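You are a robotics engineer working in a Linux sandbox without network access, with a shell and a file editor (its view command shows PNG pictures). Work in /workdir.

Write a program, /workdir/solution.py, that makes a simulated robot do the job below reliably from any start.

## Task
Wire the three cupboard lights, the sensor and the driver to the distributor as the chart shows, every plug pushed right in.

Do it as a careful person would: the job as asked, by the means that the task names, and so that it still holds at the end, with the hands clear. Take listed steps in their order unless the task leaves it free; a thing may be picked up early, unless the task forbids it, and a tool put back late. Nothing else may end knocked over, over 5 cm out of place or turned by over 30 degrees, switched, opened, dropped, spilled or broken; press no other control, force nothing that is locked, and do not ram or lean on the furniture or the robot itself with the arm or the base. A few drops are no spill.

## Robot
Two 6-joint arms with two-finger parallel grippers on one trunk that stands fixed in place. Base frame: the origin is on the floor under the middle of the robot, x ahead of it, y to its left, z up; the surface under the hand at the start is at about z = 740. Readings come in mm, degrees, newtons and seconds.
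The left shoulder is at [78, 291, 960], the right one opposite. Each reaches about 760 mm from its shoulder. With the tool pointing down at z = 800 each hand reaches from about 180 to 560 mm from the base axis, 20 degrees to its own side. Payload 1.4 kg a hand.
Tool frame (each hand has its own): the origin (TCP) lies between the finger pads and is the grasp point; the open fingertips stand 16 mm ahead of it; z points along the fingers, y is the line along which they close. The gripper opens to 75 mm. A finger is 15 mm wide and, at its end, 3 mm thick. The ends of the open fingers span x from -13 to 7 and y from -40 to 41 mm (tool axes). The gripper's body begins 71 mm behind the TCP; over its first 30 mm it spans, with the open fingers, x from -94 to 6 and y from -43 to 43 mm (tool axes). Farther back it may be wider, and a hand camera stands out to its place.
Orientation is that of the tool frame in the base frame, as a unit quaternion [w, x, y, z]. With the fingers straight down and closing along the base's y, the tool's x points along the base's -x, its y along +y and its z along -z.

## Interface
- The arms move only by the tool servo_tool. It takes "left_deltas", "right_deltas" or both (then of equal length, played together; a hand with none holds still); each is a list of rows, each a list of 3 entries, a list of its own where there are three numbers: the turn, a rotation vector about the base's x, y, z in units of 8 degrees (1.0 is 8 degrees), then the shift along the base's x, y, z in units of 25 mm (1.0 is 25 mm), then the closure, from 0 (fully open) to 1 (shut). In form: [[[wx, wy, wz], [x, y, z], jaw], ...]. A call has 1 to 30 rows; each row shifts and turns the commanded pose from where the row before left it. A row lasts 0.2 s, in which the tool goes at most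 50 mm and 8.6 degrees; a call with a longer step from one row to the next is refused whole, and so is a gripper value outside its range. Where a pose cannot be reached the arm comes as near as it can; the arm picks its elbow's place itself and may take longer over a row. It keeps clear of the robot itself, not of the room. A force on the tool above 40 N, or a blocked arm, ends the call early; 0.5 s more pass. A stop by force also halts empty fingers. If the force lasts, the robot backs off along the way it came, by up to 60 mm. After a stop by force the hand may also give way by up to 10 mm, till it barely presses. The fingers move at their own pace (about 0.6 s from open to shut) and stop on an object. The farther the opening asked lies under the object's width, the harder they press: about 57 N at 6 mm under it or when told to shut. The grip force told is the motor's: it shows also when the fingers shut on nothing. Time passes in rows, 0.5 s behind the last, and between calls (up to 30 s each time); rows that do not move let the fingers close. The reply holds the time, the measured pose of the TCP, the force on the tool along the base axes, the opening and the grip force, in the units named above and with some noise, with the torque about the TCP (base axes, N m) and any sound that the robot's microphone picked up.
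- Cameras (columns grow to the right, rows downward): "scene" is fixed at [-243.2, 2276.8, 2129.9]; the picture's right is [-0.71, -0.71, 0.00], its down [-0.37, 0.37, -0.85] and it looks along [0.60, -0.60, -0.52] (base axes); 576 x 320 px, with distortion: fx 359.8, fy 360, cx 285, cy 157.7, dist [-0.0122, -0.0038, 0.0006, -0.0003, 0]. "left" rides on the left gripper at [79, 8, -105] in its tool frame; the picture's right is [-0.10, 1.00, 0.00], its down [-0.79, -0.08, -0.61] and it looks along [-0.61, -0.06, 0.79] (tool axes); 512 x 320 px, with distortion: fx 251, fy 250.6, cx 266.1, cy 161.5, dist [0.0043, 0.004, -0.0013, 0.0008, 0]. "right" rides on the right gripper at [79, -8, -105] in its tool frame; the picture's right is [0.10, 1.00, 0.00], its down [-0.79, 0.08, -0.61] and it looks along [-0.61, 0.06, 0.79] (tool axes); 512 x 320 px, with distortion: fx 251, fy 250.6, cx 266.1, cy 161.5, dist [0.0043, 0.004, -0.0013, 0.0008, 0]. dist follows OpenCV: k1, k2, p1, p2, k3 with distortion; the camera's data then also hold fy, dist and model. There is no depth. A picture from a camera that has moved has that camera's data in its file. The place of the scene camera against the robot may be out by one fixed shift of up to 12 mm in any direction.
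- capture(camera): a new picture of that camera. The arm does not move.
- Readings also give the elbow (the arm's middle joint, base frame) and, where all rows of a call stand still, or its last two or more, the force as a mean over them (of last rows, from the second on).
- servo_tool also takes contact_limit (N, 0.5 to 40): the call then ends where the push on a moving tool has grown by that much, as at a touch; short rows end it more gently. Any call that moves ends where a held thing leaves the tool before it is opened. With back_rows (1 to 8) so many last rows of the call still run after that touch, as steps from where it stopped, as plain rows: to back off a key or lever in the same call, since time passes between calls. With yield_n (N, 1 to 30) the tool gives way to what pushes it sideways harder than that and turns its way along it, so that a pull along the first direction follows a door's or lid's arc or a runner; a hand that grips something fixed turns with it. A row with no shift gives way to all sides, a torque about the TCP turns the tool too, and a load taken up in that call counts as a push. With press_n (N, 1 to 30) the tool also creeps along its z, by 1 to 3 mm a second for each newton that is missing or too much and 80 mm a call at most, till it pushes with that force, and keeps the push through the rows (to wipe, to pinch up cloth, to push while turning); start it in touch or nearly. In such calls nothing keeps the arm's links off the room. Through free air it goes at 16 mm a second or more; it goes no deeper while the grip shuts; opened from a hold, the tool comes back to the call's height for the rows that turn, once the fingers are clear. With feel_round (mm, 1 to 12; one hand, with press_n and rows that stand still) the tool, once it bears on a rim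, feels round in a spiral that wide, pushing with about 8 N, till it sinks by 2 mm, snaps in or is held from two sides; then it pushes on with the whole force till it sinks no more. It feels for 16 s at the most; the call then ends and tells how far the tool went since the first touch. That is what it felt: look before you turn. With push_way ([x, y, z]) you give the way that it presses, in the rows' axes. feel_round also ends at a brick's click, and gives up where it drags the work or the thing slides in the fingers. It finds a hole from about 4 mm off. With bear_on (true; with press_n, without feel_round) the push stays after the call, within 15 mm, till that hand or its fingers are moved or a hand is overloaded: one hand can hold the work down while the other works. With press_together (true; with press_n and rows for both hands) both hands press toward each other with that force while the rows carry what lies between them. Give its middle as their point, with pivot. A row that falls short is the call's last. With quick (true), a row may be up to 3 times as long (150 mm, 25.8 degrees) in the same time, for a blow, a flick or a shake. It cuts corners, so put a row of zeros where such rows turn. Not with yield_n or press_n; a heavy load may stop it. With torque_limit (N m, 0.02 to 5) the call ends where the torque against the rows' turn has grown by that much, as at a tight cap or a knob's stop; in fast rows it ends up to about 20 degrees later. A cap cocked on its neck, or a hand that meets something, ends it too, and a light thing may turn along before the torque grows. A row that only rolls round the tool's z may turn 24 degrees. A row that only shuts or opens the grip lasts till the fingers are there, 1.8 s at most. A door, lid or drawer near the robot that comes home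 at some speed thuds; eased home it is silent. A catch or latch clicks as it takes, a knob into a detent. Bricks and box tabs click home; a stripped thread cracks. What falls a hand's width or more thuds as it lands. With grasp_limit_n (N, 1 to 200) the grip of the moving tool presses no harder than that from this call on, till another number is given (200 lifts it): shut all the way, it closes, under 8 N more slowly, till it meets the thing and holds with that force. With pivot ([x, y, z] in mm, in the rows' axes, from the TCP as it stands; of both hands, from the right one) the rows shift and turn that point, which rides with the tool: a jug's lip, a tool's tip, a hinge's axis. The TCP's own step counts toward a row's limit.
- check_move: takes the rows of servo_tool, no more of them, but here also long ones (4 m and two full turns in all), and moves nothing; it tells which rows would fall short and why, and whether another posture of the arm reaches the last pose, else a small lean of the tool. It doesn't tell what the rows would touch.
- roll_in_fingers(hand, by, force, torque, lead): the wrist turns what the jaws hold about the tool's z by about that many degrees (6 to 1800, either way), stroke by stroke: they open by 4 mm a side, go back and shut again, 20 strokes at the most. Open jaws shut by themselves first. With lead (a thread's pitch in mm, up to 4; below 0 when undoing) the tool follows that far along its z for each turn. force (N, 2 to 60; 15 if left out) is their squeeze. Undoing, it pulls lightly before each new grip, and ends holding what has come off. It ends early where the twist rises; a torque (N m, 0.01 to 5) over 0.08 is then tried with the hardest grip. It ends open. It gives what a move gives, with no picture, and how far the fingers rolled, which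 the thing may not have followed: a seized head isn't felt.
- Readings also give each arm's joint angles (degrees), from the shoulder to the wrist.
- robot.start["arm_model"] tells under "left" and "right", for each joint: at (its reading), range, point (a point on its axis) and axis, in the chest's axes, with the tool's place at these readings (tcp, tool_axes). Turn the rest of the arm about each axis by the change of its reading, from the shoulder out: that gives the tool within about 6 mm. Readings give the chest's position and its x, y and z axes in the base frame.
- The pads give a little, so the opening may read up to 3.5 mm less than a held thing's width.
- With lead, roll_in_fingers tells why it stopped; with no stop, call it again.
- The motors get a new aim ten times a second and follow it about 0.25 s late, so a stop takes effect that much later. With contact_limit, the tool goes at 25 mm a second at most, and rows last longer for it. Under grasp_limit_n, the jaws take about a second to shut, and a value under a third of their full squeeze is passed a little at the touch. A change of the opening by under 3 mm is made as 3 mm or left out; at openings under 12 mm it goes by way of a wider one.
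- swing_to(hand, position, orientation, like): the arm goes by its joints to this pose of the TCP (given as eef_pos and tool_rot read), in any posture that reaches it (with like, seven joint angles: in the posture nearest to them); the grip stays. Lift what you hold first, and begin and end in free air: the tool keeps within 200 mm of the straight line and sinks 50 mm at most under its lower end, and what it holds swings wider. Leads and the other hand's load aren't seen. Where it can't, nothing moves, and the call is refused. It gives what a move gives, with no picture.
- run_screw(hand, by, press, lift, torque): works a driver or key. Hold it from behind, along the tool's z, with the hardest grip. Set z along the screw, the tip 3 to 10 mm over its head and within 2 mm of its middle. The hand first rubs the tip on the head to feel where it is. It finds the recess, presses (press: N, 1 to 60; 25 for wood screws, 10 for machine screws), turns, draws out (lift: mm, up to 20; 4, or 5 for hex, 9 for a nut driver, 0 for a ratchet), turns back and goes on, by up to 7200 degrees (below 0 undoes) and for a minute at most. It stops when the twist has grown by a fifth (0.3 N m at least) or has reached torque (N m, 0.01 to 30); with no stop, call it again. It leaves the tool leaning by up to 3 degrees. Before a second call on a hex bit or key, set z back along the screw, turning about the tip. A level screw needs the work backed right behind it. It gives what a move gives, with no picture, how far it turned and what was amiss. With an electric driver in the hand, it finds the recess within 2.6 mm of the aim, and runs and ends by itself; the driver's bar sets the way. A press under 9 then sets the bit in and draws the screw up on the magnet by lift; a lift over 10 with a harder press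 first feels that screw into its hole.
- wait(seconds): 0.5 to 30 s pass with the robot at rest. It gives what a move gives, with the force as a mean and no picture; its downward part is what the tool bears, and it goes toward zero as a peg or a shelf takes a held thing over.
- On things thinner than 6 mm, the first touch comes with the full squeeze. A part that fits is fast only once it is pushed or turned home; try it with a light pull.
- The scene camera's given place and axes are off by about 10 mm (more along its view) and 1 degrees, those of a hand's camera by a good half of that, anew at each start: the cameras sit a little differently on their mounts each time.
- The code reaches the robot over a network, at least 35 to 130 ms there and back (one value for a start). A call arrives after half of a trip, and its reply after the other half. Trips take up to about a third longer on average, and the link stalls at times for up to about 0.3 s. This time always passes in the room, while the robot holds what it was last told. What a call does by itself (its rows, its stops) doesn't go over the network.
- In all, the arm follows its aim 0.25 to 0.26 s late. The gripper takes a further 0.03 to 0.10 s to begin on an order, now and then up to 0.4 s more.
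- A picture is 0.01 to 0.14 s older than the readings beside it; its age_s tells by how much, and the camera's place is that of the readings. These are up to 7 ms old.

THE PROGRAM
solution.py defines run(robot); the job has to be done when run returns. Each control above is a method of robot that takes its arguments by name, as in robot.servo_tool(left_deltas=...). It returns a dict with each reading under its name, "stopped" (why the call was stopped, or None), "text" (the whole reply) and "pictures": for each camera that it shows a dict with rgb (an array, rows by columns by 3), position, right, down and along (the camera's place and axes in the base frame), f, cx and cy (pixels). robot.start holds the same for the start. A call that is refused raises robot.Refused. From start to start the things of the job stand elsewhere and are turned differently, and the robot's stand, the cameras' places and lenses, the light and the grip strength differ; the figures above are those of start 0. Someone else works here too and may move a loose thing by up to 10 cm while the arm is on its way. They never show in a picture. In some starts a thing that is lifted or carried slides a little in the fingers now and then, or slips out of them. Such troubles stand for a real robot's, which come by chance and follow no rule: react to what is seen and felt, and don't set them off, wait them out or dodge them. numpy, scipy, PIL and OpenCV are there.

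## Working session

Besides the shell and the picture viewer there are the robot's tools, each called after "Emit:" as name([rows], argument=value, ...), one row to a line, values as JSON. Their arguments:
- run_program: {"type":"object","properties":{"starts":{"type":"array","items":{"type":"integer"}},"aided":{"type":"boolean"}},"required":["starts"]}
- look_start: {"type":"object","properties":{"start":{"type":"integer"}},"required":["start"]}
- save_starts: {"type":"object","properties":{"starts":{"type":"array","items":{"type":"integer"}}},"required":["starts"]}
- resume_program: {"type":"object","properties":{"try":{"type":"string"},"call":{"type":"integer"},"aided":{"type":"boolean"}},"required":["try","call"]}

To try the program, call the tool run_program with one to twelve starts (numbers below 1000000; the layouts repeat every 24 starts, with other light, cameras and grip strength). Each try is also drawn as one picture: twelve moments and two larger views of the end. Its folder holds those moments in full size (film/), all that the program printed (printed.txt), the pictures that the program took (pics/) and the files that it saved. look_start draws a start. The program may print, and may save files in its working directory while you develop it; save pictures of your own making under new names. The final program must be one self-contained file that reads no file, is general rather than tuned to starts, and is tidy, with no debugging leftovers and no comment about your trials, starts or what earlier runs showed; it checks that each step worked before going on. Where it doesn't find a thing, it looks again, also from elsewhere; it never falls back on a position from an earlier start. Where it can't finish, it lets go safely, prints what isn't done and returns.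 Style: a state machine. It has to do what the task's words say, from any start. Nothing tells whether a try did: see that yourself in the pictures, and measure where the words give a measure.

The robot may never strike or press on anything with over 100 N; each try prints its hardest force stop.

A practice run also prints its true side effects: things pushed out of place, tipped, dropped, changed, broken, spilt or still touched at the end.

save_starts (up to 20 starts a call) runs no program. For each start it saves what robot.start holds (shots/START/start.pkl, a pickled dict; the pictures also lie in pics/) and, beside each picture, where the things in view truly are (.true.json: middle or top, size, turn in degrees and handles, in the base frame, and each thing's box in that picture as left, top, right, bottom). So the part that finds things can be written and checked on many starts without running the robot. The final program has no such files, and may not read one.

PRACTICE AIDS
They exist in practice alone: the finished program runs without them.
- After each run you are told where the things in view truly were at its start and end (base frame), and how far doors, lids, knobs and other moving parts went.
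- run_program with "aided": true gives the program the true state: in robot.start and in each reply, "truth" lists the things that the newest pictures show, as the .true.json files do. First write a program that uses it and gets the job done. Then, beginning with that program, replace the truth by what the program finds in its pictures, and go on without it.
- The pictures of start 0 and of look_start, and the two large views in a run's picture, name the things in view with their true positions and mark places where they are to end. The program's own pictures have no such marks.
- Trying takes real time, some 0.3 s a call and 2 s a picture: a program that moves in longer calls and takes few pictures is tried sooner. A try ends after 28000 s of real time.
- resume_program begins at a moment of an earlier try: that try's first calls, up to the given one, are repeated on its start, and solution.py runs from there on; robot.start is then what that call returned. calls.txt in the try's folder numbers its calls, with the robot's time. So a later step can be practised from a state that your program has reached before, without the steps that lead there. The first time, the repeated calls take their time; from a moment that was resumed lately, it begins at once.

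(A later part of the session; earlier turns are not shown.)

```bash
cd /workdir && cat src/d_motion.py src/h_plans.py
```

```text
# ----------------------------------------------------------------------------------------------------------------
# Motion: straight paths, and the joints' friction taken out by feed-forward and by closing the loop
# ----------------------------------------------------------------------------------------------------------------

FRICTION = vec(0.22, 0.65, 0.52, 0.45, 0.36, 0.33)
STICKINESS = vec(0.12, 0.17, 0.28, 0.22, 0.13, 0.15)
STIFFNESS = vec(80.0, 80.0, 80.0, 10.0, 10.0, 10.0)  # N m per radian
MOST_ROWS, ROW_TURN = 30, 7.0
CRUISE = TABLE + 90.0
SNAG = 14.0  # N
GAZE = vec(-0.39, 0.0, 0.92)  # in the tool frame: where the camera sees past the fingers


class Trouble(Exception):
    """A step did not work out."""


class Rig:
    """Moves the arms and takes their pictures."""

    def __init__(self, robot):
        self.robot = robot
        self.arms = [Arm(robot.start, hand) for hand in HANDS]
        self.parked, self.heard = set(), ""

    @staticmethod
    def rows_between(arm, start, end, shift, angle):
        """How many rows of so long a shift or so wide an angle lead from one posture to another."""
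        (a, a_tool), (b, b_tool) = arm.chain.forward(start)[:2], arm.chain.forward(end)[:2]
        return max(norm(b - a) / shift, math.degrees(norm(rotvec_of(b_tool @ a_tool.T))) / angle, 1e-6)

    def play(self, arm, aims, **limits):
        """Commands these motor angles, one to a row. Returns why the rows ended early, if they did."""
        steps = zip(np.vstack([arm.aim, aims]), aims)
        aims = [q for a, b in steps for q in np.linspace(a, b, 2 + int(self.rows_between(arm, a, b, 46.0, 8.2)))[1:]]
        for first in range(0, len(aims), MOST_ROWS):
            part = np.vstack([arm.aim, aims[first:first + MOST_ROWS]])
            poses = [arm.chain.forward(q)[:2] for q in part]
            rows = [[(np.degrees(rotvec_of(tool @ last_tool.T)) / 8.0).tolist(), ((tcp - last) / 25.0).tolist(), arm.jaw]
                    for (last, last_tool), (tcp, tool) in zip(poses, poses[1:])]
            try:
                reply = self.robot.servo_tool(**{arm.hand + "_deltas": rows}, **limits)
            except self.robot.Refused as refusal:
                raise Trouble(f"a move was refused: {refusal}") from refusal
            arm.aim = part[-1]
            for each in self.arms:
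                each.read(reply)
            self.heard += str(reply.get("heard") or "")
            stopped = reply["stopped"] or ("out of reach" if "out of reach" in reply["text"] else None)
            if stopped and "the measured one" in stopped:
                arm.aim = arm.q.copy()
            elif stopped:
                line = np.vstack([np.linspace(a, b, 20) for a, b in zip(part, part[1:])])
                arm.aim = line[norm(line - arm.q, 1).argmin()]
            if stopped:
                return stopped
        return None

    def path(self, arm, poses, speed):
        """Motor angles, a row apart, that lead on straight lines by way of these poses of the tool to the last one."""
        knots, rows = [arm.q], [0.0]
        for number, (tcp, tool) in enumerate(poses, 1):
            start, (goal, miss) = knots[-1], arm.solve(tcp, tool)
            if miss > (3.0 if number == len(poses) else 30.0):
                raise Trouble(f"the {arm.hand} hand cannot reach {np.round(tcp).tolist()}")
            origin = arm.true_pose(start)[0]
            for part in np.linspace(0, 1, 2 + int(norm(tcp - origin) / 25 + np.abs(goal - start).max() / 12))[1:]:
                q = start + part * (goal - start)
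                at, rot = origin + part * (tcp - origin), arm.true_pose(q)[1]
                straight, miss = arm.solve(at, rot, q)
                if part < 1.0 and arm.evasion(straight).any():
                    straight, miss = arm.solve(at + arm.evasion(straight), rot, q)
                knots.append(straight if miss < 1.0 else q)
                rows.append(rows[-1] + self.rows_between(arm, *knots[-2:], speed, ROW_TURN))
        pace = np.cumsum([0.5] + [1.0] * math.ceil(rows[-1] - 1.3) + [0.55, 0.25])
        return np.transpose([np.interp(pace / pace[-1] * rows[-1], rows, joint) for joint in np.transpose(knots)])

    def follow(self, arm, path, **limits):
        """Plays a path with each joint's aim ahead of it by that joint's friction."""
        way, aims = np.clip((arm.aim - arm.q) / FRICTION, -1, 1), []
        for before, q in zip(np.vstack([arm.q, path]), path):
            way = np.clip(way + (q - before) / 0.06, -1, 1)
            aims.append(q + FRICTION * way)
        stopped = self.play(arm, aims, **limits)
        if not stopped:
            drift = arm.aim - arm.q - FRICTION * way
            arm.aim = arm.aim - drift * (0.2 if np.abs(drift).max() < 1.2 else 1.0)
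        return stopped

    def move(self, arm, *poses, speed=38.0):
        """Goes through these poses of the tool, in free air."""
        stopped = self.follow(arm, self.path(arm, poses, speed))
        if stopped:
            raise Trouble(f"the {arm.hand} arm was stopped: {stopped}")

    def tow(self, arm, *poses, speed):
        """Goes through these poses among the leads, and back the way it came if one of them holds the hand."""
        path, done, halts = self.path(arm, poses, speed), 0, 0
        while self.follow(arm, path[done:], contact_limit=SNAG):
            reached = norm(path - arm.q, 1).argmin()
            done, halts = reached, halts + 1 if reached <= done + 1 else 1
            note("   halt", done, len(path), arm.force)  #DBG
            if halts > 1:
                self.follow(arm, path[done::-1])
                raise Trouble(f"a lead holds the {arm.hand} hand back")

    def settle(self, arm, tcp, tool, tolerance, axes, tip=FINGERTIP, nudges=10):
        """Nudges the joints that promise most until a point of the tool is in place, along the given axes."""
        scale = np.diag(1.0 / vec(tolerance)) @ axes.T
        for attempt in range(nudges + 1):
            at, rot = arm.true_pose()
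            points, joints = arm.chain.forward(arm.q)[2:]
            error = vec(scale @ (tcp + tool @ tip - at - rot @ tip), np.degrees(rotvec_of(tool @ rot.T)) / 2.5)
            note("   settle", attempt, error.round(1))  #DBG
            if norm(error) < 1.0 + 0.06 * attempt or attempt == nudges:
                return norm(error) < 2.0
            effect = np.vstack([scale @ np.radians(np.cross(joints, at + rot @ tip - points)).T, joints.T / 2.5])
            plans = []
            for used in itertools.product((0.0, 1.0), repeat=6):
                part = effect * used
                step = np.linalg.solve(part.T @ part + 0.05 * np.eye(6), part.T @ error)
                plans.append((3.0 * norm(error - part @ step) ** 2 + norm(part * STICKINESS) ** 2, step))
            step = min(plans[1:], key=lambda plan: plan[0])[1]
            way, lag = np.sign(step) * (np.abs(step) > 0.01), arm.aim - arm.q
            lag = np.where(way, way * np.maximum(0.8 * FRICTION, way * lag), np.clip(lag, -FRICTION / 2, FRICTION / 2))
            aim = arm.q + step + lag
            if self.play(arm, np.linspace(arm.aim, aim, 3 + int(np.abs(step).max()))[1:]):
                return False

    def loaded(self, arm, tool, tip, force):
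        """The motor angles that hold a point of the tool where it is, in these axes and against this force."""
        at, rot = arm.true_pose()
        q = arm.solve(at + (rot - tool) @ tip, tool, arm.q)[0]
        at, rot, points, axes = arm.chain.forward(q)
        return q + np.degrees(np.cross(axes, (at + rot @ tip - points) / 1000.0) @ force / STIFFNESS)

    def ramp(self, arm, *aims, pace=2.5):
        """Leads the motors' aims evenly through these angles, by so many degrees a row at the most."""
        rows = [arm.aim]
        for aim in aims:
            rows += list(np.linspace(rows[-1], aim, 2 + int(np.abs(aim - rows[-1]).max() / pace))[1:])
        return self.play(arm, rows[1:])

    def grip(self, arm, gap):
        """Opens or shuts the fingers where they are."""
        arm.set_gap(gap)
        self.play(arm, [arm.aim] * 3)

    def travel(self, arm, tcp, tool):
        """Goes to a pose by way of the cruising height."""
        at, rot = arm.true_pose()
        over = vec(tcp[:2], max(tcp[2], CRUISE))
        way = [(vec(at[:2], CRUISE), rot)] if at[2] < CRUISE - 10.0 else []
        self.parked.discard(arm)
        self.move(arm, *way, (over, tool))
        if tcp[2] < CRUISE:
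            self.move(arm, (tcp, tool), speed=20.0)

    def park(self, arm):
        if arm not in self.parked:
            self.travel(arm, vec(230.0, 430.0 * arm.side, 1000.0), tool_axes(30.0 * arm.side))
            self.parked.add(arm)

    def reach(self, arm, tcp, tool):
        """Goes to a pose after the other arm has made room."""
        self.park(self.arms[1 - self.arms.index(arm)])
        self.travel(arm, tcp, tool)

    def look(self, arm):
        picture = self.robot.capture(camera=arm.hand)["pictures"][arm.hand]
        arm.read_picture(picture)
        return View(picture, arm)

    def behold(self, arms, point, heading, tilt, distance):
        """A view of a point from as near to this direction as one of the arms gets, or None."""
        for swing, lean in sorted(itertools.product((0, -20, 20, -45, 45), (0, 12, -10, 25, 40)), key=norm):
            tool = tool_axes(heading + swing, tilt + lean)
            for arm in arms:
                tcp = point - tool @ (arm.eye + distance * GAZE)
                if tcp[2] > BOX_TOP + 25.0 and arm.strain(tcp, tool) < math.inf:
                    self.reach(arm, tcp, tool)
                    return self.look(arm)
        return None
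# ----------------------------------------------------------------------------------------------------------------
# Plans: how to take a plug, and where to lay it down first if no hand can bring it to its socket as it lies
# ----------------------------------------------------------------------------------------------------------------

OPEN_GAP = 22.0
STOWED, LAID = -45.0, -68.0  # how far ahead a plug may be put down
ARCH = -140.0  # the cable of a seated plug hangs over the table up to here
# Where the fingertips may take a plug: how far along it, how high over the table, how wide open, at what cost.
Hold = collections.namedtuple("Hold", "along height gap cost")
BODY_HOLDS = (Hold(-3.0, 3.0, OPEN_GAP, 0.0), Hold(-7.0, 4.8, OPEN_GAP, 0.6), Hold(2.0, 4.8, OPEN_GAP, 0.8))
CABLE_HOLD = Hold(-35.0, 0.7, 15.0, 4.0)
ROLLING = Hold(0.0, 8.5, 0.0, 4.5)  # shut fingertips bear on the plug and roll it off the plate
CAMERA_BOX = np.array(list(itertools.product((63.0, 95.0), (-26.0, 26.0), (-121.0, -89.0))))


@functools.lru_cache(maxsize=None)
def hand_points(gap):
    """Points all over the fingers, the gripper's body and the camera, in the tool frame."""
    return np.array([a + part * (b - a) for piece in finger_slices(gap) + [CAMERA_BOX]
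                     for a, b in itertools.combinations(piece, 2) for part in (0.0, 0.15, 0.35, 0.65, 1.0)])


def seat(board, colour, left, height=SOCKET_HEIGHT, out=0.0, roll=0.0):
    """A plug in line with a socket, so far out of it."""
    return Plug(colour, board.place(-HALF_LENGTH - out, left, height), frame(board.heading, 0.0, roll))


class Grip:
    """A way to hold a plug: the pose of an arm's tool in the plug's frame."""

    def __init__(self, arm, tcp, tool, hold):
        self.arm, self.tcp, self.tool, self.hold = arm, tcp, tool, hold

    @classmethod
    def astride(cls, arm, tool, hold, side=0.0):
        """The grip with the fingertips on both sides of a lying plug."""
        tips = np.array([(x, y * hold.gap, FINGERTIP[2]) for x in (FINGER[0][1], FINGER_BACK) for y in (-0.5, 0.5)]) @ tool.T
        return cls(arm, vec(hold.along, side, hold.height - HALF_WIDTH) - vec(tips.mean(0)[:2], tips[:, 2].min()), tool, hold)

    def closed(self, tcp, tool, plug):
        """The grip that comes of shutting the fingers in this pose, which centre and straighten the plug."""
        ahead = plug.axes[:, 0] @ tool * [1, 0, 1]
        ahead, side = ahead / norm(ahead), vec(0, np.sign(self.tool[1, 1]), 0)
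        axes = np.array([ahead, side, np.cross(ahead, side)])
        return Grip(self.arm, axes @ ((tcp - plug.centre) @ tool * [1, 0, 1]), axes, self.hold)

    def is_holding(self):
        """Whether the fingers stand as far apart as the thing that they are to hold is thick."""
        return 1.0 < self.arm.gap < 9.0 if self.hold is CABLE_HOLD else 10.5 < self.arm.gap < 13.6

    def check(self):
        if not self.is_holding():
            raise Trouble("the plug has slipped out")

    def pose(self, plug):
        return plug.place(*self.tcp), plug.axes @ self.tool

    def point(self, along):
        """A point on the plug's axis in the tool frame."""
        return (vec(along, 0, 0) - self.tcp) @ self.tool

    def below(self, plug):
        """The plug in the hand as it would lie on the table straight below."""
        tcp, tool = self.arm.true_pose()
        return Plug(plug.colour, vec((tcp + tool @ self.point(0.0))[:2], TABLE + HALF_WIDTH),
                    frame(heading_of(tool @ self.tool[0])), plug.fit, plug.surety)


class Plan:
    """Take a plug with a grip, then lay it down as goal shows or, with no goal, plug it in leaning by roll."""

    def __init__(self, cost, grip, roll=0.0, goal=None):
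        self.cost, self.grip, self.roll, self.goal = cost, grip, roll, goal

    def __bool__(self):
        return bool(self.cost < math.inf)


def cheapest(plans):
    return min(plans, key=lambda plan: plan.cost, default=Plan(math.inf, None))


def distance(points, plug, below=0.0):
    """How near these points come to a plug, or to the space that reaches so far below it."""
    along, left, up = ((points - plug.centre) @ plug.axes).T
    return np.maximum.reduce([along - HALF_LENGTH - 2.0, -along - HALF_LENGTH - 5.0, np.abs(left) - HALF_WIDTH,
                              up - HALF_WIDTH, -up - HALF_WIDTH - below]).min()


class Planner:
    """Finds plans for one plug among the other plugs, loose and seated. It shuns the holds that have failed."""

    def __init__(self, arms, board, plug, socket, loose, seated, failures):
        self.arms, self.board, self.plug, self.socket = arms, board, plug, socket
        self.loose, self.seated = loose, seated
        self.costs = {hold: hold.cost + 2.5 * failures[hold] for hold in (*BODY_HOLDS, CABLE_HOLD, ROLLING)}
        self.entries = {hold: list(self.ways_in(hold)) for hold in BODY_HOLDS}

    def strain(self, grip, plug):
        """A cost for holding a plug in this pose; infinite where the arm or the room does not allow it."""
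        tcp, tool = grip.pose(plug)
        local = hand_points(round(grip.hold.gap))
        points = tcp + local @ tool.T
        margin = 0.04 * (FINGERTIP[2] - local[:, 2])
        if (self.board.clearance(points) < margin).any() or any(distance(points, p, 35.0) < 1.5 for p in self.seated):
            return math.inf
        crowding = sum(np.interp(distance(points, other), (0.0, 2.0, 5.0), (15.0, 2.5, 0.0)) for other in self.loose)
        return grip.arm.strain(tcp, tool) + crowding

    def ways_in(self, hold):
        """The grips, with the hand's lean, in which an arm can push the plug into its socket."""
        for arm, tilt in itertools.product(self.arms, (30, 22, 38)):
            grip = Grip.astride(arm, tool_axes(0.0, tilt), hold)
            for roll in (0, -12, 12, -24, 24):
                cost = max(self.strain(grip, seat(self.board, self.plug.colour, self.socket, out=out, roll=roll))
                           for out in (0.0, 35.0))
                if cost < math.inf:
                    yield Plan(cost + abs(roll) / 10.0 + abs(tilt - 30) / 20.0, grip, roll)
                if cost < 1.2:
                    break

    def direct(self, plug, holds=BODY_HOLDS):
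        """The best plan that takes a plug from this pose straight to the socket."""
        return cheapest(Plan(way.cost + self.costs[hold] + self.strain(way.grip, plug), way.grip, way.roll)
                        for hold in holds for way in self.entries[hold])

    def grips(self):
        """The grips that can lift the plug, whichever way round, as plans without a goal."""
        for hold, arm, spin in itertools.product((*BODY_HOLDS, CABLE_HOLD), self.arms, (0, 180)):
            for tilt, roll in itertools.product((10, -10, 30, 42), (0, -14, 14)):
                grip = Grip.astride(arm, tool_axes(spin, tilt, roll), hold)
                yield Plan(self.costs[hold] + abs(tilt - 10) / 30.0 + abs(roll) / 10.0 + self.strain(grip, self.plug), grip)

    def rollings(self):
        """For a plug that lies by the plate: the ways to set the fingertips on it, leaning away from the board."""
        board, plug = self.board, self.plug
        if on_table(board.local(plug.centre), 25.0):
            return
        for arm, way, tilt in itertools.product(self.arms, (-90.0, 90.0), (0, 20)):
            grip = Grip.astride(arm, plug.axes.T @ tool_axes(board.heading + way, tilt, -math.copysign(15.0, way)), ROLLING)
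            grip.tcp -= board.axes[:, 0] @ plug.axes
            yield Plan(self.costs[ROLLING] + tilt / 30.0 + self.strain(grip, plug), grip)

    def places(self, scan, anchor, taut, arches, stow):
        """Poses to lay the plug down in, each with a cost for the cable's bend, its pull and what lies there.

        The arches are the sockets of other leads. To stow the plug is to lay it close before its own socket.
        """
        board, plug = self.board, self.plug
        grid = board.plan(0.0, TABLE_LEFT, TABLE + 3.0, (130, 475), 2.0)
        clutter = np.clip(scan.picture(grid)[0].max(2) - 0.25, 0.0, 1.0)
        footprint = np.meshgrid(np.arange(-24.0, 30.0, 3.0), np.arange(-18.0, 19.0, 3.0))
        needed = wrap(board.heading - plug.heading)
        for angle in [0.0, *np.copysign(np.arange(20.0, abs(needed) + 10.0, 15.0), needed)]:
            chord = 110.0 * np.sinc(angle / 360.0)
            natural = plug.centre - 110.0 * level(plug.heading) + chord * level(plug.heading + angle / 2)
            middle = board.place(STOWED - 1.0, self.socket, plug.centre[2]) if stow else natural
            bend = abs(needed - angle) / 40.0 if stow else abs(angle) / 60.0
            for shift in itertools.product(np.arange(-7, 8) * (10.0 if stow else 20.0), repeat=2):
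                goal = Plug(plug.colour, middle + board.axes @ vec(shift, 0.0), frame(plug.heading + angle))
                local = board.local(goal.centre)
                stretch = -math.inf if anchor is None else norm(goal.place(-HALF_LENGTH - TAIL - 25.0) - anchor) + 25.0
                stretch -= CABLE[plug.colour]
                if local[0] < (STOWED if stow else LAID) and on_table(local, 40.0) and not (taut and stretch > -25.0):
                    rows, columns = grid.cell(goal.place(*footprint))
                    covered = (local[0] > ARCH) * sum(max(60.0 - abs(local[1] - left), 0.0) for left in arches) / 8.0
                    yield (norm(shift) / 35.0 + bend + covered + max(stretch, 0.0) / 60.0
                           + 40.0 * lookup(clutter, columns, rows).mean()
                           + 5.0 * any(norm(other.centre - goal.centre) < 40.0 for other in self.loose)), goal

    def detour(self, plans, places):
        """A plan that lays the plug where it can go on to its socket, or else on the way to such a place."""
        plans = sorted(filter(None, plans), key=lambda plan: plan.cost)
        plans = [plan for arm, way in itertools.product(self.arms, (-1, 1)) for plan in
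                 [each for each in plans if each.grip.arm is arm and way * each.grip.tool[1, 1] > 0][:3]]
        closed = [plan.grip.closed(*plan.grip.pose(self.plug), self.plug) for plan in plans]

        def carry(cost, goal):
            return cheapest(Plan(cost + plan.cost + self.strain(grip, goal), plan.grip, goal=goal)
                            for plan, grip in zip(plans, closed))

        best, least = cheapest([]), cheapest(plans).cost
        places = sorted(places, key=lambda place: place[0])
        for cost, goal in places:
            if cost + least >= best.cost - 1.0:
                break
            plan = carry(cost, goal)
            if plan.cost < best.cost:
                spring = math.copysign(5.0 + abs(wrap(goal.heading - self.plug.heading)) / 6.0, wrap(goal.heading - self.board.heading))
                plan.cost += max(self.direct(Plug(goal.colour, goal.centre, frame(goal.heading + angle)), BODY_HOLDS[:1]).cost
                                 for angle in (0.0, spring))
                best = cheapest([best, plan])
        if best:
            return best
        stage = self.board.place(-110.0, self.socket)
        places = [(0.3 * cost + norm(goal.centre - stage) / 40.0 + abs(wrap(goal.heading - self.board.heading)) / 20.0, goal)
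                  for cost, goal in places if norm(goal.centre - self.plug.centre) > 30.0]
        return next(filter(None, (carry(*place) for place in sorted(places, key=lambda place: place[0]))), best)
```

```bash
cd /workdir && cat src/g_leads.py src/i_wiring.py
```

```text
# ----------------------------------------------------------------------------------------------------------------
# Plugs and leads on the table. A plug's frame: the middle of its body, x along the pin
# ----------------------------------------------------------------------------------------------------------------

COLOURS = WHITE, BLACK, RED = ("white", "black", "red")
HALF_LENGTH, HALF_WIDTH, TAIL, CABLE_RADIUS = 13.0, 6.5, 10.0, 1.75
PIN = {WHITE: 10.0, BLACK: 15.0, RED: 10.0}
CABLE = {WHITE: 430.0, BLACK: 265.0, RED: 245.0}  # from tail to tail, or to the driver
WORST_MISFIT = 70.0
GREEN = np.float32([-0.2, 1.0, -0.8])
TABLE_FRONT, TABLE_RIGHT, TABLE_LEFT = -248.0, -440.0, 505.0
BODY = np.array(list(itertools.product((-HALF_LENGTH, HALF_LENGTH), *[(-HALF_WIDTH, HALF_WIDTH)] * 2)))


class Plug:
    """A plug and how it lies; fit tells how clearly it was seen, and surety how clearly which end has the pin."""

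    def __init__(self, colour, centre, axes, fit=0.0, surety=0.0):
        self.colour, self.centre, self.axes, self.fit, self.surety = colour, vec(centre), axes, fit, surety

    def reversed(self):
        return Plug(self.colour, self.centre, self.axes * [-1, -1, 1], self.fit, -self.surety)

    @property
    def heading(self):
        return heading_of(self.axes[:, 0])

    def place(self, along, left=0.0, up=0.0):
        return self.centre + np.stack(np.broadcast_arrays(along, left, up), -1) @ self.axes.T

    def __repr__(self):  #DBG
        return f"<{self.colour} {self.centre.round(1)} h{self.heading:.0f} f{self.fit:.2f} s{self.surety:.2f}>"  #DBG


def on_table(local, margin=0.0):
    """Whether these places, in the board's frame, lie on the free part of the table."""
    ahead, left = local[..., 0], local[..., 1]
    plate = (ahead > PLATE[0] - margin) & (left > PLATE[1] - margin) & (left < PLATE[2] + margin)
    return ((ahead > TABLE_FRONT + margin) & (ahead < BACK_WALL - margin) & (left > TABLE_RIGHT + margin)
            & (left < TABLE_LEFT - margin) & ~plate)


def paints(view, board):
    """How white, black and red each pixel is against the table around it, in three channels of about 0 to 1.

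    A shadow is as green as the table, which tells it from a black plug.
    """
    colour = np.log(blur(view.rgb.astype(np.float32), 0.6) + 3.0)
    small = cv2.resize(colour, None, fx=0.25, fy=0.25, interpolation=cv2.INTER_AREA)
    pixels = 4.0 * np.indices(small.shape[:2])[::-1].reshape(2, -1).T + 1.5

    def free(height, margin):
        places = view.on_plane(pixels, UP * (TABLE + height))
        inside = on_table(board.local(places), margin) & ((places - view.eye) @ view.axes[:, 2] > 0)
        return inside.reshape(small.shape[:2]).astype(np.float32)

    table = free(0.0, 3.0) * shrink(view.open_mask(), 4)[2::4, 2::4]
    if table.sum() < 30:
        return np.zeros_like(colour)
    ground = np.broadcast_to(np.median(small[table > 0], 0), small.shape)
    for spread, sigma in ((0.3, 8.0), (0.16, 4.0), (0.12, 3.0)):
        weight = table * np.exp(-((small - ground) ** 2).mean(2) / spread ** 2 - (((small - ground) @ GREEN) / 0.1) ** 2)
        ground = (blur(small * weight[..., None], sigma) + 0.02 * ground) / (blur(weight, sigma) + 0.02)[..., None]
    low, high = free(0.0, 0.0), free(2 * HALF_WIDTH + 1.0, 0.0)
    ground, trust = [cv2.resize(image, view.rgb.shape[1::-1], interpolation=cv2.INTER_LINEAR)
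                     for image in (ground, np.dstack([np.maximum(low, high), low, np.maximum(low, high)]))]
    relief = colour - ground
    light, red = relief.mean(2), np.clip((relief[..., 0] - relief[..., 1:].mean(2) - 0.3) / 0.7, 0.0, 1.0)
    grey = np.clip(-blur(relief @ GREEN, 0.6) / 0.17, -0.2, 1.1) * np.clip(1.0 - 3.0 * red, 0.0, 1.0)
    dark = np.clip((-light - 0.1) / 0.3, 0.0, 1.0)
    white = (1.0 - dark) * (0.4 * grey + 0.6 * np.clip(light / 0.45, -0.2, 1.1) * (red < 0.2))
    black = 0.75 * grey * dark + 0.3 * np.clip((-light - 0.3) / 0.6, 0.0, 1.0) * (red < 0.2)
    return np.dstack([white, black, red]) * (0.4 + 0.6 * trust)


def plug_fit(view, image, centres, axes, margin):
    """How well plugs in these poses fit one channel of a view's paints, and what share of each one is in view."""
    eye = np.einsum("nij,ni->nj", axes, view.eye - centres)

    def shade(points):
        values, seen = view.sample(centres[:, None] + np.einsum("nij,pj->npi", axes, points), image)
        return values, seen.astype(np.float32)

    def step(points, normal):
        (inner, seen), (outer, seen_too) = shade(points - margin * normal), shade(points + margin * normal)
        return ((inner - outer) * seen * seen_too).sum(1) / np.maximum((seen * seen_too).sum(1), 0.5 * len(points))

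    top, seen = shade(np.array([(x, y, HALF_WIDTH) for x in np.linspace(-10, 10, 5) for y in (-4, 0, 4)]))
    top = np.minimum(top, 1.0)
    mean = (top * seen).sum(1) / np.maximum(seen.sum(1), 1.0)
    fit = solid = 0.4 * mean + 0.6 * np.sort(np.where(seen > 0, top, mean[:, None]), 1)[:, :7].mean(1)
    for axis, sign in itertools.product((0, 1), (-1, 1)):
        normal, half = sign * np.eye(3)[axis], BODY[-1, axis]
        spots = np.linspace(-11, 11, 7) if axis else (-5.0, -3.5, 3.5, 5.0)
        edge = half * normal + np.outer(spots, np.eye(3)[1 - axis])
        shown = np.clip((eye @ normal - half) / np.maximum(eye[:, 2], 1.0) * HALF_WIDTH / margin, 0.0, 1.0)
        upper, lower = step(edge + HALF_WIDTH * UP, normal), step(edge - (HALF_WIDTH - 1.0) * UP, normal)
        fit = fit + (0.4 if axis else 0.3) * (np.maximum(upper, -0.1) + shown * np.maximum(lower, 0.0))
    return fit * np.clip(0.4 + 1.1 * solid, 0.4, 1.0), seen.mean(1)


def tail_fit(view, image, plug):
    """How clearly a view shows a tail with a cable behind this plug: from about -1 (none) to 1."""
    eye = (view.eye - plug.centre) @ plug.axes

    def shade(along, left, up):
        values, seen = view.sample(plug.place(along, left, up), image)
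        hidden = along + (eye[0] - along) * (HALF_WIDTH - up) / (eye[2] - up) > -HALF_LENGTH - 1.5
        return (np.clip(values / 0.8, 0.0, 1.0) - 0.5) * (seen & ~(hidden & (eye[0] > along)))

    flanks = shade(np.array([-15.5, -18.0, -20.5]), np.array([[-2.3], [2.3]]), 1.0).mean()
    swing, bend, run = np.meshgrid(np.arange(-24, 25, 6), np.arange(-2.4, 2.5, 0.4), np.arange(2, 40, 4), indexing="ij")
    arcs = -HALF_LENGTH - TAIL - 4.0 * np.exp(1j * np.radians(swing + bend * run)).cumsum(2)
    cable = np.average(shade(arcs.real, arcs.imag, np.maximum(-0.2 * run, -4.5)), 2, 50.0 - run).max()
    return 0.8 * flanks + 1.2 * cable


class Scan:
    """What some views of the table show of the plugs and leads."""

    def __init__(self, views, board):
        self.views, self.board = views, board
        self.paints = {view: paints(view, board) for view in views}

    def picture(self, grid):
        """The paints on a raster, and how well each cell is seen."""
        return mosaic(self.views, grid.points(), self.paints.get)

    def witnesses(self, colour, point):
        """The views that see a point best, each with its weight and its paint of a colour."""
        rated = [(view.sample(point)[1] * (view.eye[2] - TABLE) / norm(view.eye - point) ** 2, view) for view in self.views]
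        return [(quality ** 2, view, np.ascontiguousarray(self.paints[view][..., COLOURS.index(colour)]))
                for quality, view in sorted(rated, key=lambda pair: -pair[0])[:3] if quality > 0]

    def fits(self, colour, centres, axes, margin):
        total, weights = np.zeros(len(centres)), 1e-30
        for weight, view, image in self.witnesses(colour, centres.mean(0)):
            fit, share = plug_fit(view, image, centres, axes, margin)
            weight *= share.mean() ** 4 + 1e-3
            total, weights = total + weight * fit, weights + weight
        return total / weights

    def tail(self, plug):
        """How clearly the views show a tail with a cable behind this plug, or 0 if none of them can tell."""
        witnesses = self.witnesses(plug.colour, plug.place(-HALF_LENGTH))
        return (sum(weight * tail_fit(view, image, plug) for weight, view, image in witnesses)
                / (1e-30 + sum(weight for weight, _, _ in witnesses)))

    def orient(self, plug):
        """The plug, turned round if the cable is seen at its other end."""
        plug.surety = self.tail(plug) - self.tail(plug.reversed())
        return plug if plug.surety > 0 else plug.reversed()

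    def search(self, plug, reach, step, turns, margin):
        """The best of the poses around that of a plug."""
        shifts = np.arange(-reach, reach + 0.01, step)
        centres = plug.place(*np.meshgrid(shifts, shifts)).reshape(-1, 3)
        axes = np.array([frame(plug.heading + angle) for angle in turns])
        centres, axes = np.repeat(centres, len(axes), 0), np.tile(axes, (len(centres), 1, 1))
        fits = self.fits(plug.colour, centres, axes, margin)
        return Plug(plug.colour, centres[fits.argmax()], axes[fits.argmax()], fits.max())

    def sharpen(self, plug):
        plug = self.search(plug, 3.0, 1.0, np.arange(-12, 13, 4), 1.6)
        return self.search(plug, 1.0, 0.5, np.arange(-3, 4, 1.5), 1.2)

    def plugs(self, colour, around=None, reach=None):
        """All that may be plugs of a colour, the clearest first."""
        if around is None:
            grid = self.board.plan(60, TABLE_LEFT, TABLE + 11.0, (215, 630), 1.5)
        else:
            grid = Grid(vec(around[:2] + reach, TABLE + 11.0), (-1, 0, 0), (0, -1, 0), (int(reach / 0.75),) * 2, 1.5)
        picture, quality = self.picture(grid)
        inside = on_table(self.board.local(grid.points()), -4.0) & (quality > 0.2)
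        solid = blur(cv2.morphologyEx(np.clip(picture[..., COLOURS.index(colour)], 0, 1) * inside, cv2.MORPH_OPEN, disc(2)), 4.0)
        peaks = np.argwhere((solid == cv2.dilate(solid, disc(5))) & (solid > 0.12))
        found = []
        for row, column in sorted(peaks, key=lambda peak: -solid[tuple(peak)])[:16]:
            plug = Plug(colour, vec(grid.place(row, column)[:2], TABLE + HALF_WIDTH), np.eye(3))
            found.append(self.sharpen(self.search(plug, 7.5, 2.5, np.arange(0, 180, 15), 2.4)))
        distinct = []
        for plug in sorted(found, key=lambda each: -each.fit):
            local = self.board.local(plug.centre)
            if on_table(local, 2.0 if local[0] < 15.0 else 30.0) and not any(overlap(plug, other) for other in distinct):
                distinct.append(self.orient(plug))
        return distinct

    def misfits(self, plugs):
        """For each two of these white plugs, how badly a white cable of the right length fits between their tails."""
        grid = self.board.plan(20.0, TABLE_LEFT, TABLE + 3.0, (290, 945))
        picture, quality = self.picture(grid)
        gaps = np.where(quality > 0.2, 1.0 - np.clip(blur(picture[..., 0], 0.7) / 0.7, 0.0, 1.0), 0.6).astype(np.float32)
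        tails, ways = [np.array([complex(*grid.cell(plug.place(along))) for plug in plugs])
                       for along in (-HALF_LENGTH - TAIL, -HALF_LENGTH - TAIL - 1.0)]
        ways = ways - tails
        costs = np.empty((len(plugs), len(plugs)))
        for k, (tail, way) in enumerate(zip(tails, ways)):
            ends, courses, cost = trace(gaps, tail, way, CABLE[WHITE])
            miss = (ends[:, None] - tails) / ways
            costs[k] = (cost[:, None] + (miss.real / 3.0) ** 2 + (miss.imag / 2.0) ** 2
                        + (np.angle(-courses[:, None] / ways, deg=True) / 15.0) ** 2).min(0)
        return np.minimum(0.5 * (costs + costs.T), WORST_MISFIT)


def trace(gaps, start, way, length):
    """The ends, last directions and costs of the smooth lines of that length that keep best off the gaps.

    Places and directions are complex numbers: row + i * column.
    """
    count, bends = round(length / 6.0), np.array([-24.0, -12.0, -4.0, 0.0, 4.0, 12.0, 24.0])
    ends, ways, costs = np.array([start]), np.array([way]), np.zeros(1)
    for _ in range(count):
        ways = ways[:, None] * np.exp(1j * np.radians(bends))
        middles, ends = [(ends[:, None] + ways * part * length / count).ravel() for part in (0.5, 1.0)]
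        costs = (costs[:, None] + (bends / 22.0) ** 2).ravel() + sum(lookup(gaps, p.imag, p.real) for p in (middles, ends))
        ways, order = ways.ravel(), costs.argsort()
        cells = np.round(ends.real / 2.0) + 1e3 * np.round(ends.imag / 3.0) + 1e6 * np.round(np.angle(ways, deg=True) / 10.0)
        keep = order[np.sort(np.unique(cells[order], return_index=True)[1])[:1500]]
        ends, ways, costs = ends[keep], ways[keep], costs[keep]
    return ends, ways, costs


def overlap(plug, other):
    axis, other_axis = [each.place(np.linspace(-11, 11, 6)) for each in (plug, other)]
    return norm(axis[:, None, :2] - other_axis[:, :2], 2).min() < 8.0
# ----------------------------------------------------------------------------------------------------------------
# The wiring: which plugs belong to one lead, and which socket each of them is to go to
# ----------------------------------------------------------------------------------------------------------------

LEAST_FIT = {WHITE: 0.8, BLACK: 0.55, RED: 0.8}
# One piece of the work: an end, the socket that it goes to, and the same for its lead's other end (None at the driver).
Step = collections.namedtuple("Step", "end socket other other_socket")


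class End:
    """One end of a lead: its plug as last seen, or the socket that it sits in."""

    def __init__(self, colour):
        self.colour, self.plug, self.socket = colour, None, None
        self.in_sight, self.handled, self.failures = False, 0, collections.Counter()

    def see(self, plug):
        """Takes a new sighting of the plug, weighing its direction against the one that was known."""
        if self.plug and norm(self.plug.centre - plug.centre) < 30.0:
            plug.surety += 0.6 * self.plug.surety * (plug.axes[:, 0] @ self.plug.axes[:, 0])
        self.plug, self.in_sight = plug if plug.surety >= 0 else plug.reversed(), True


def pairings(items):
    """All ways to split the items into pairs."""
    if not items:
        yield []
    for k in range(1, len(items)):
        for rest in pairings(items[1:k] + items[k + 1:]):
            yield [(items[0], items[k])] + rest


class Wiring:
    """What is known of the five leads."""

    def __init__(self, board, chart):
        self.board = board
        self.circuits = sorted(((TERMINALS[chart[lamp]], lamp) for lamp in LAMPS), reverse=True)
        self.ends = [End(colour) for colour in [WHITE] * 6 + [BLACK] * 2 + [RED]]
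        self.misfit = np.full((6, 6), 0.5 * WORST_MISFIT)

    def loose(self, colour=None):
        return [end for end in self.ends if end.socket is None and colour in (None, end.colour)]

    def seated(self):
        return [seat(self.board, end.colour, end.socket) for end in self.ends if end.socket is not None]

    def unseat(self, end):
        print(f"A {end.colour} plug has come out of its socket.")
        note("OUT", end.socket)  #DBG
        end.plug, end.socket = Plug(end.colour, self.board.place(-60.0, end.socket, TABLE), np.eye(3)), None

    def update(self, scan):
        """Recognises the loose plugs in a new scan and follows the white cables between them."""
        for colour in COLOURS:
            found = [plug for plug in scan.plugs(colour) if plug.fit > LEAST_FIT[colour]]
            tails = {end: scan.tail(seat(self.board, colour, end.socket)) for end in self.ends
                     if end.colour == colour and end.socket is not None}
            if len(found) > len(self.loose(colour)) and min(tails.values(), default=0.0) < 0.0:
                self.unseat(min(tails, key=tails.get))
            ends = self.loose(colour)
            note("scan", colour, len(ends), [(self.board.local(p.centre)[:2].round().tolist(), round(p.heading), round(float(p.fit), 1), round(float(p.surety), 1)) for p in found[:len(ends) + 1]])  #DBG
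            found = found[:len(ends)]
            moved = [[math.sqrt(norm(end.plug.centre - plug.centre) + 0.5 * min(abs(wrap(end.plug.heading - plug.heading)), 60.0))
                      if end.plug else 9.0 for plug in found] for end in ends]
            for end in ends:
                end.in_sight = False
            for row, column in zip(*optimize.linear_sum_assignment(np.reshape(moved, (len(ends), len(found))))):
                ends[row].see(found[column])
        seen = [k for k, end in enumerate(self.ends[:6]) if end.socket is None and end.in_sight]
        if len(seen) > 1:
            misfits = scan.misfits([self.ends[k].plug for k in seen])
            traced = misfits.min(1) < 0.6 * WORST_MISFIT
            self.misfit[np.ix_(seen, seen)] += 0.5 * (traced | traced[:, None]) * (misfits - self.misfit[np.ix_(seen, seen)])

    def where(self, end):
        """Where an end is, as (ahead, left)."""
        if end.socket is not None:
            return vec(0.0, end.socket)
        return self.board.local(end.plug.centre)[:2] if end.plug else vec(TABLE_FRONT, 0.0)

    def share_out(self, leads, circuits):
        """Gives each circuit a lead, as a step for each of its ends; empty if the seated ends do not allow it.

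        The leads that lie nearer to the board get the earlier circuits, so that none ends under those wired before it.
        """
        options = []
        for order, flips in itertools.product(itertools.permutations(leads), itertools.product((1, -1), repeat=len(leads))):
            shares = [[Step(lead[::flip][k], circuit[k], lead[::flip][1 - k], circuit[1 - k]) for k in (0, 1)]
                      for lead, flip, circuit in zip(order, flips, circuits)]
            if all(step.end.socket in (None, step.socket) for share in shares for step in share):
                options.append((sum(rank * self.where(step.end)[0] + (self.where(step.end)[1] - step.socket) ** 2 / 5000.0
                                    for rank, share in enumerate(shares) for step in share), shares))
        return min(options, key=lambda option: option[0], default=(math.inf, []))[1]

    def steps(self):
        """The steps that are left, in their order, and by how much the white plugs' pairing beats the next best.

        The lights' terminals go first, from the left, and then the lights, from the right: so no lead has to be
        carried over one that lies on it. The sensor follows, and the driver is last.
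        """
        options = []
        for pairs in pairings(list(range(6))):
            shares = self.share_out([[self.ends[k] for k in pair] for pair in pairs], self.circuits)
            if shares:
                options.append((sum(self.misfit[pair] for pair in pairs), shares))
        (cost, lights), (next_cost, _), *_ = sorted(options + [(math.inf, [])], key=lambda option: option[0])
        terminals, lamps = zip(*lights)
        steps = [*terminals, *sorted(lamps, key=lambda step: step.socket),
                 *self.share_out([self.ends[6:8]], [(TERMINALS["S"], SENSOR)])[0],
                 Step(self.ends[8], TERMINALS["IN"], None, DRIVER)]
        return [step for step in steps if step.end.socket is None], next_cost - cost

    def is_in_the_way(self, step, first):
        """Whether a step's plug would be covered or shut out from its socket by the cable of the first step."""
        ahead, left = self.where(step.end)
        if step.end in (first.end, first.other) or not step.end.in_sight or step.end.handled > 1:
            return False
        if step.end.colour == WHITE:
            return ahead > ARCH and abs(left - first.socket) < 40.0
        enclosed = (step.socket - first.socket) * (step.socket - first.other_socket) < 0
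        return enclosed and (left - first.socket) * np.sign(step.socket - first.socket) < 35.0
```

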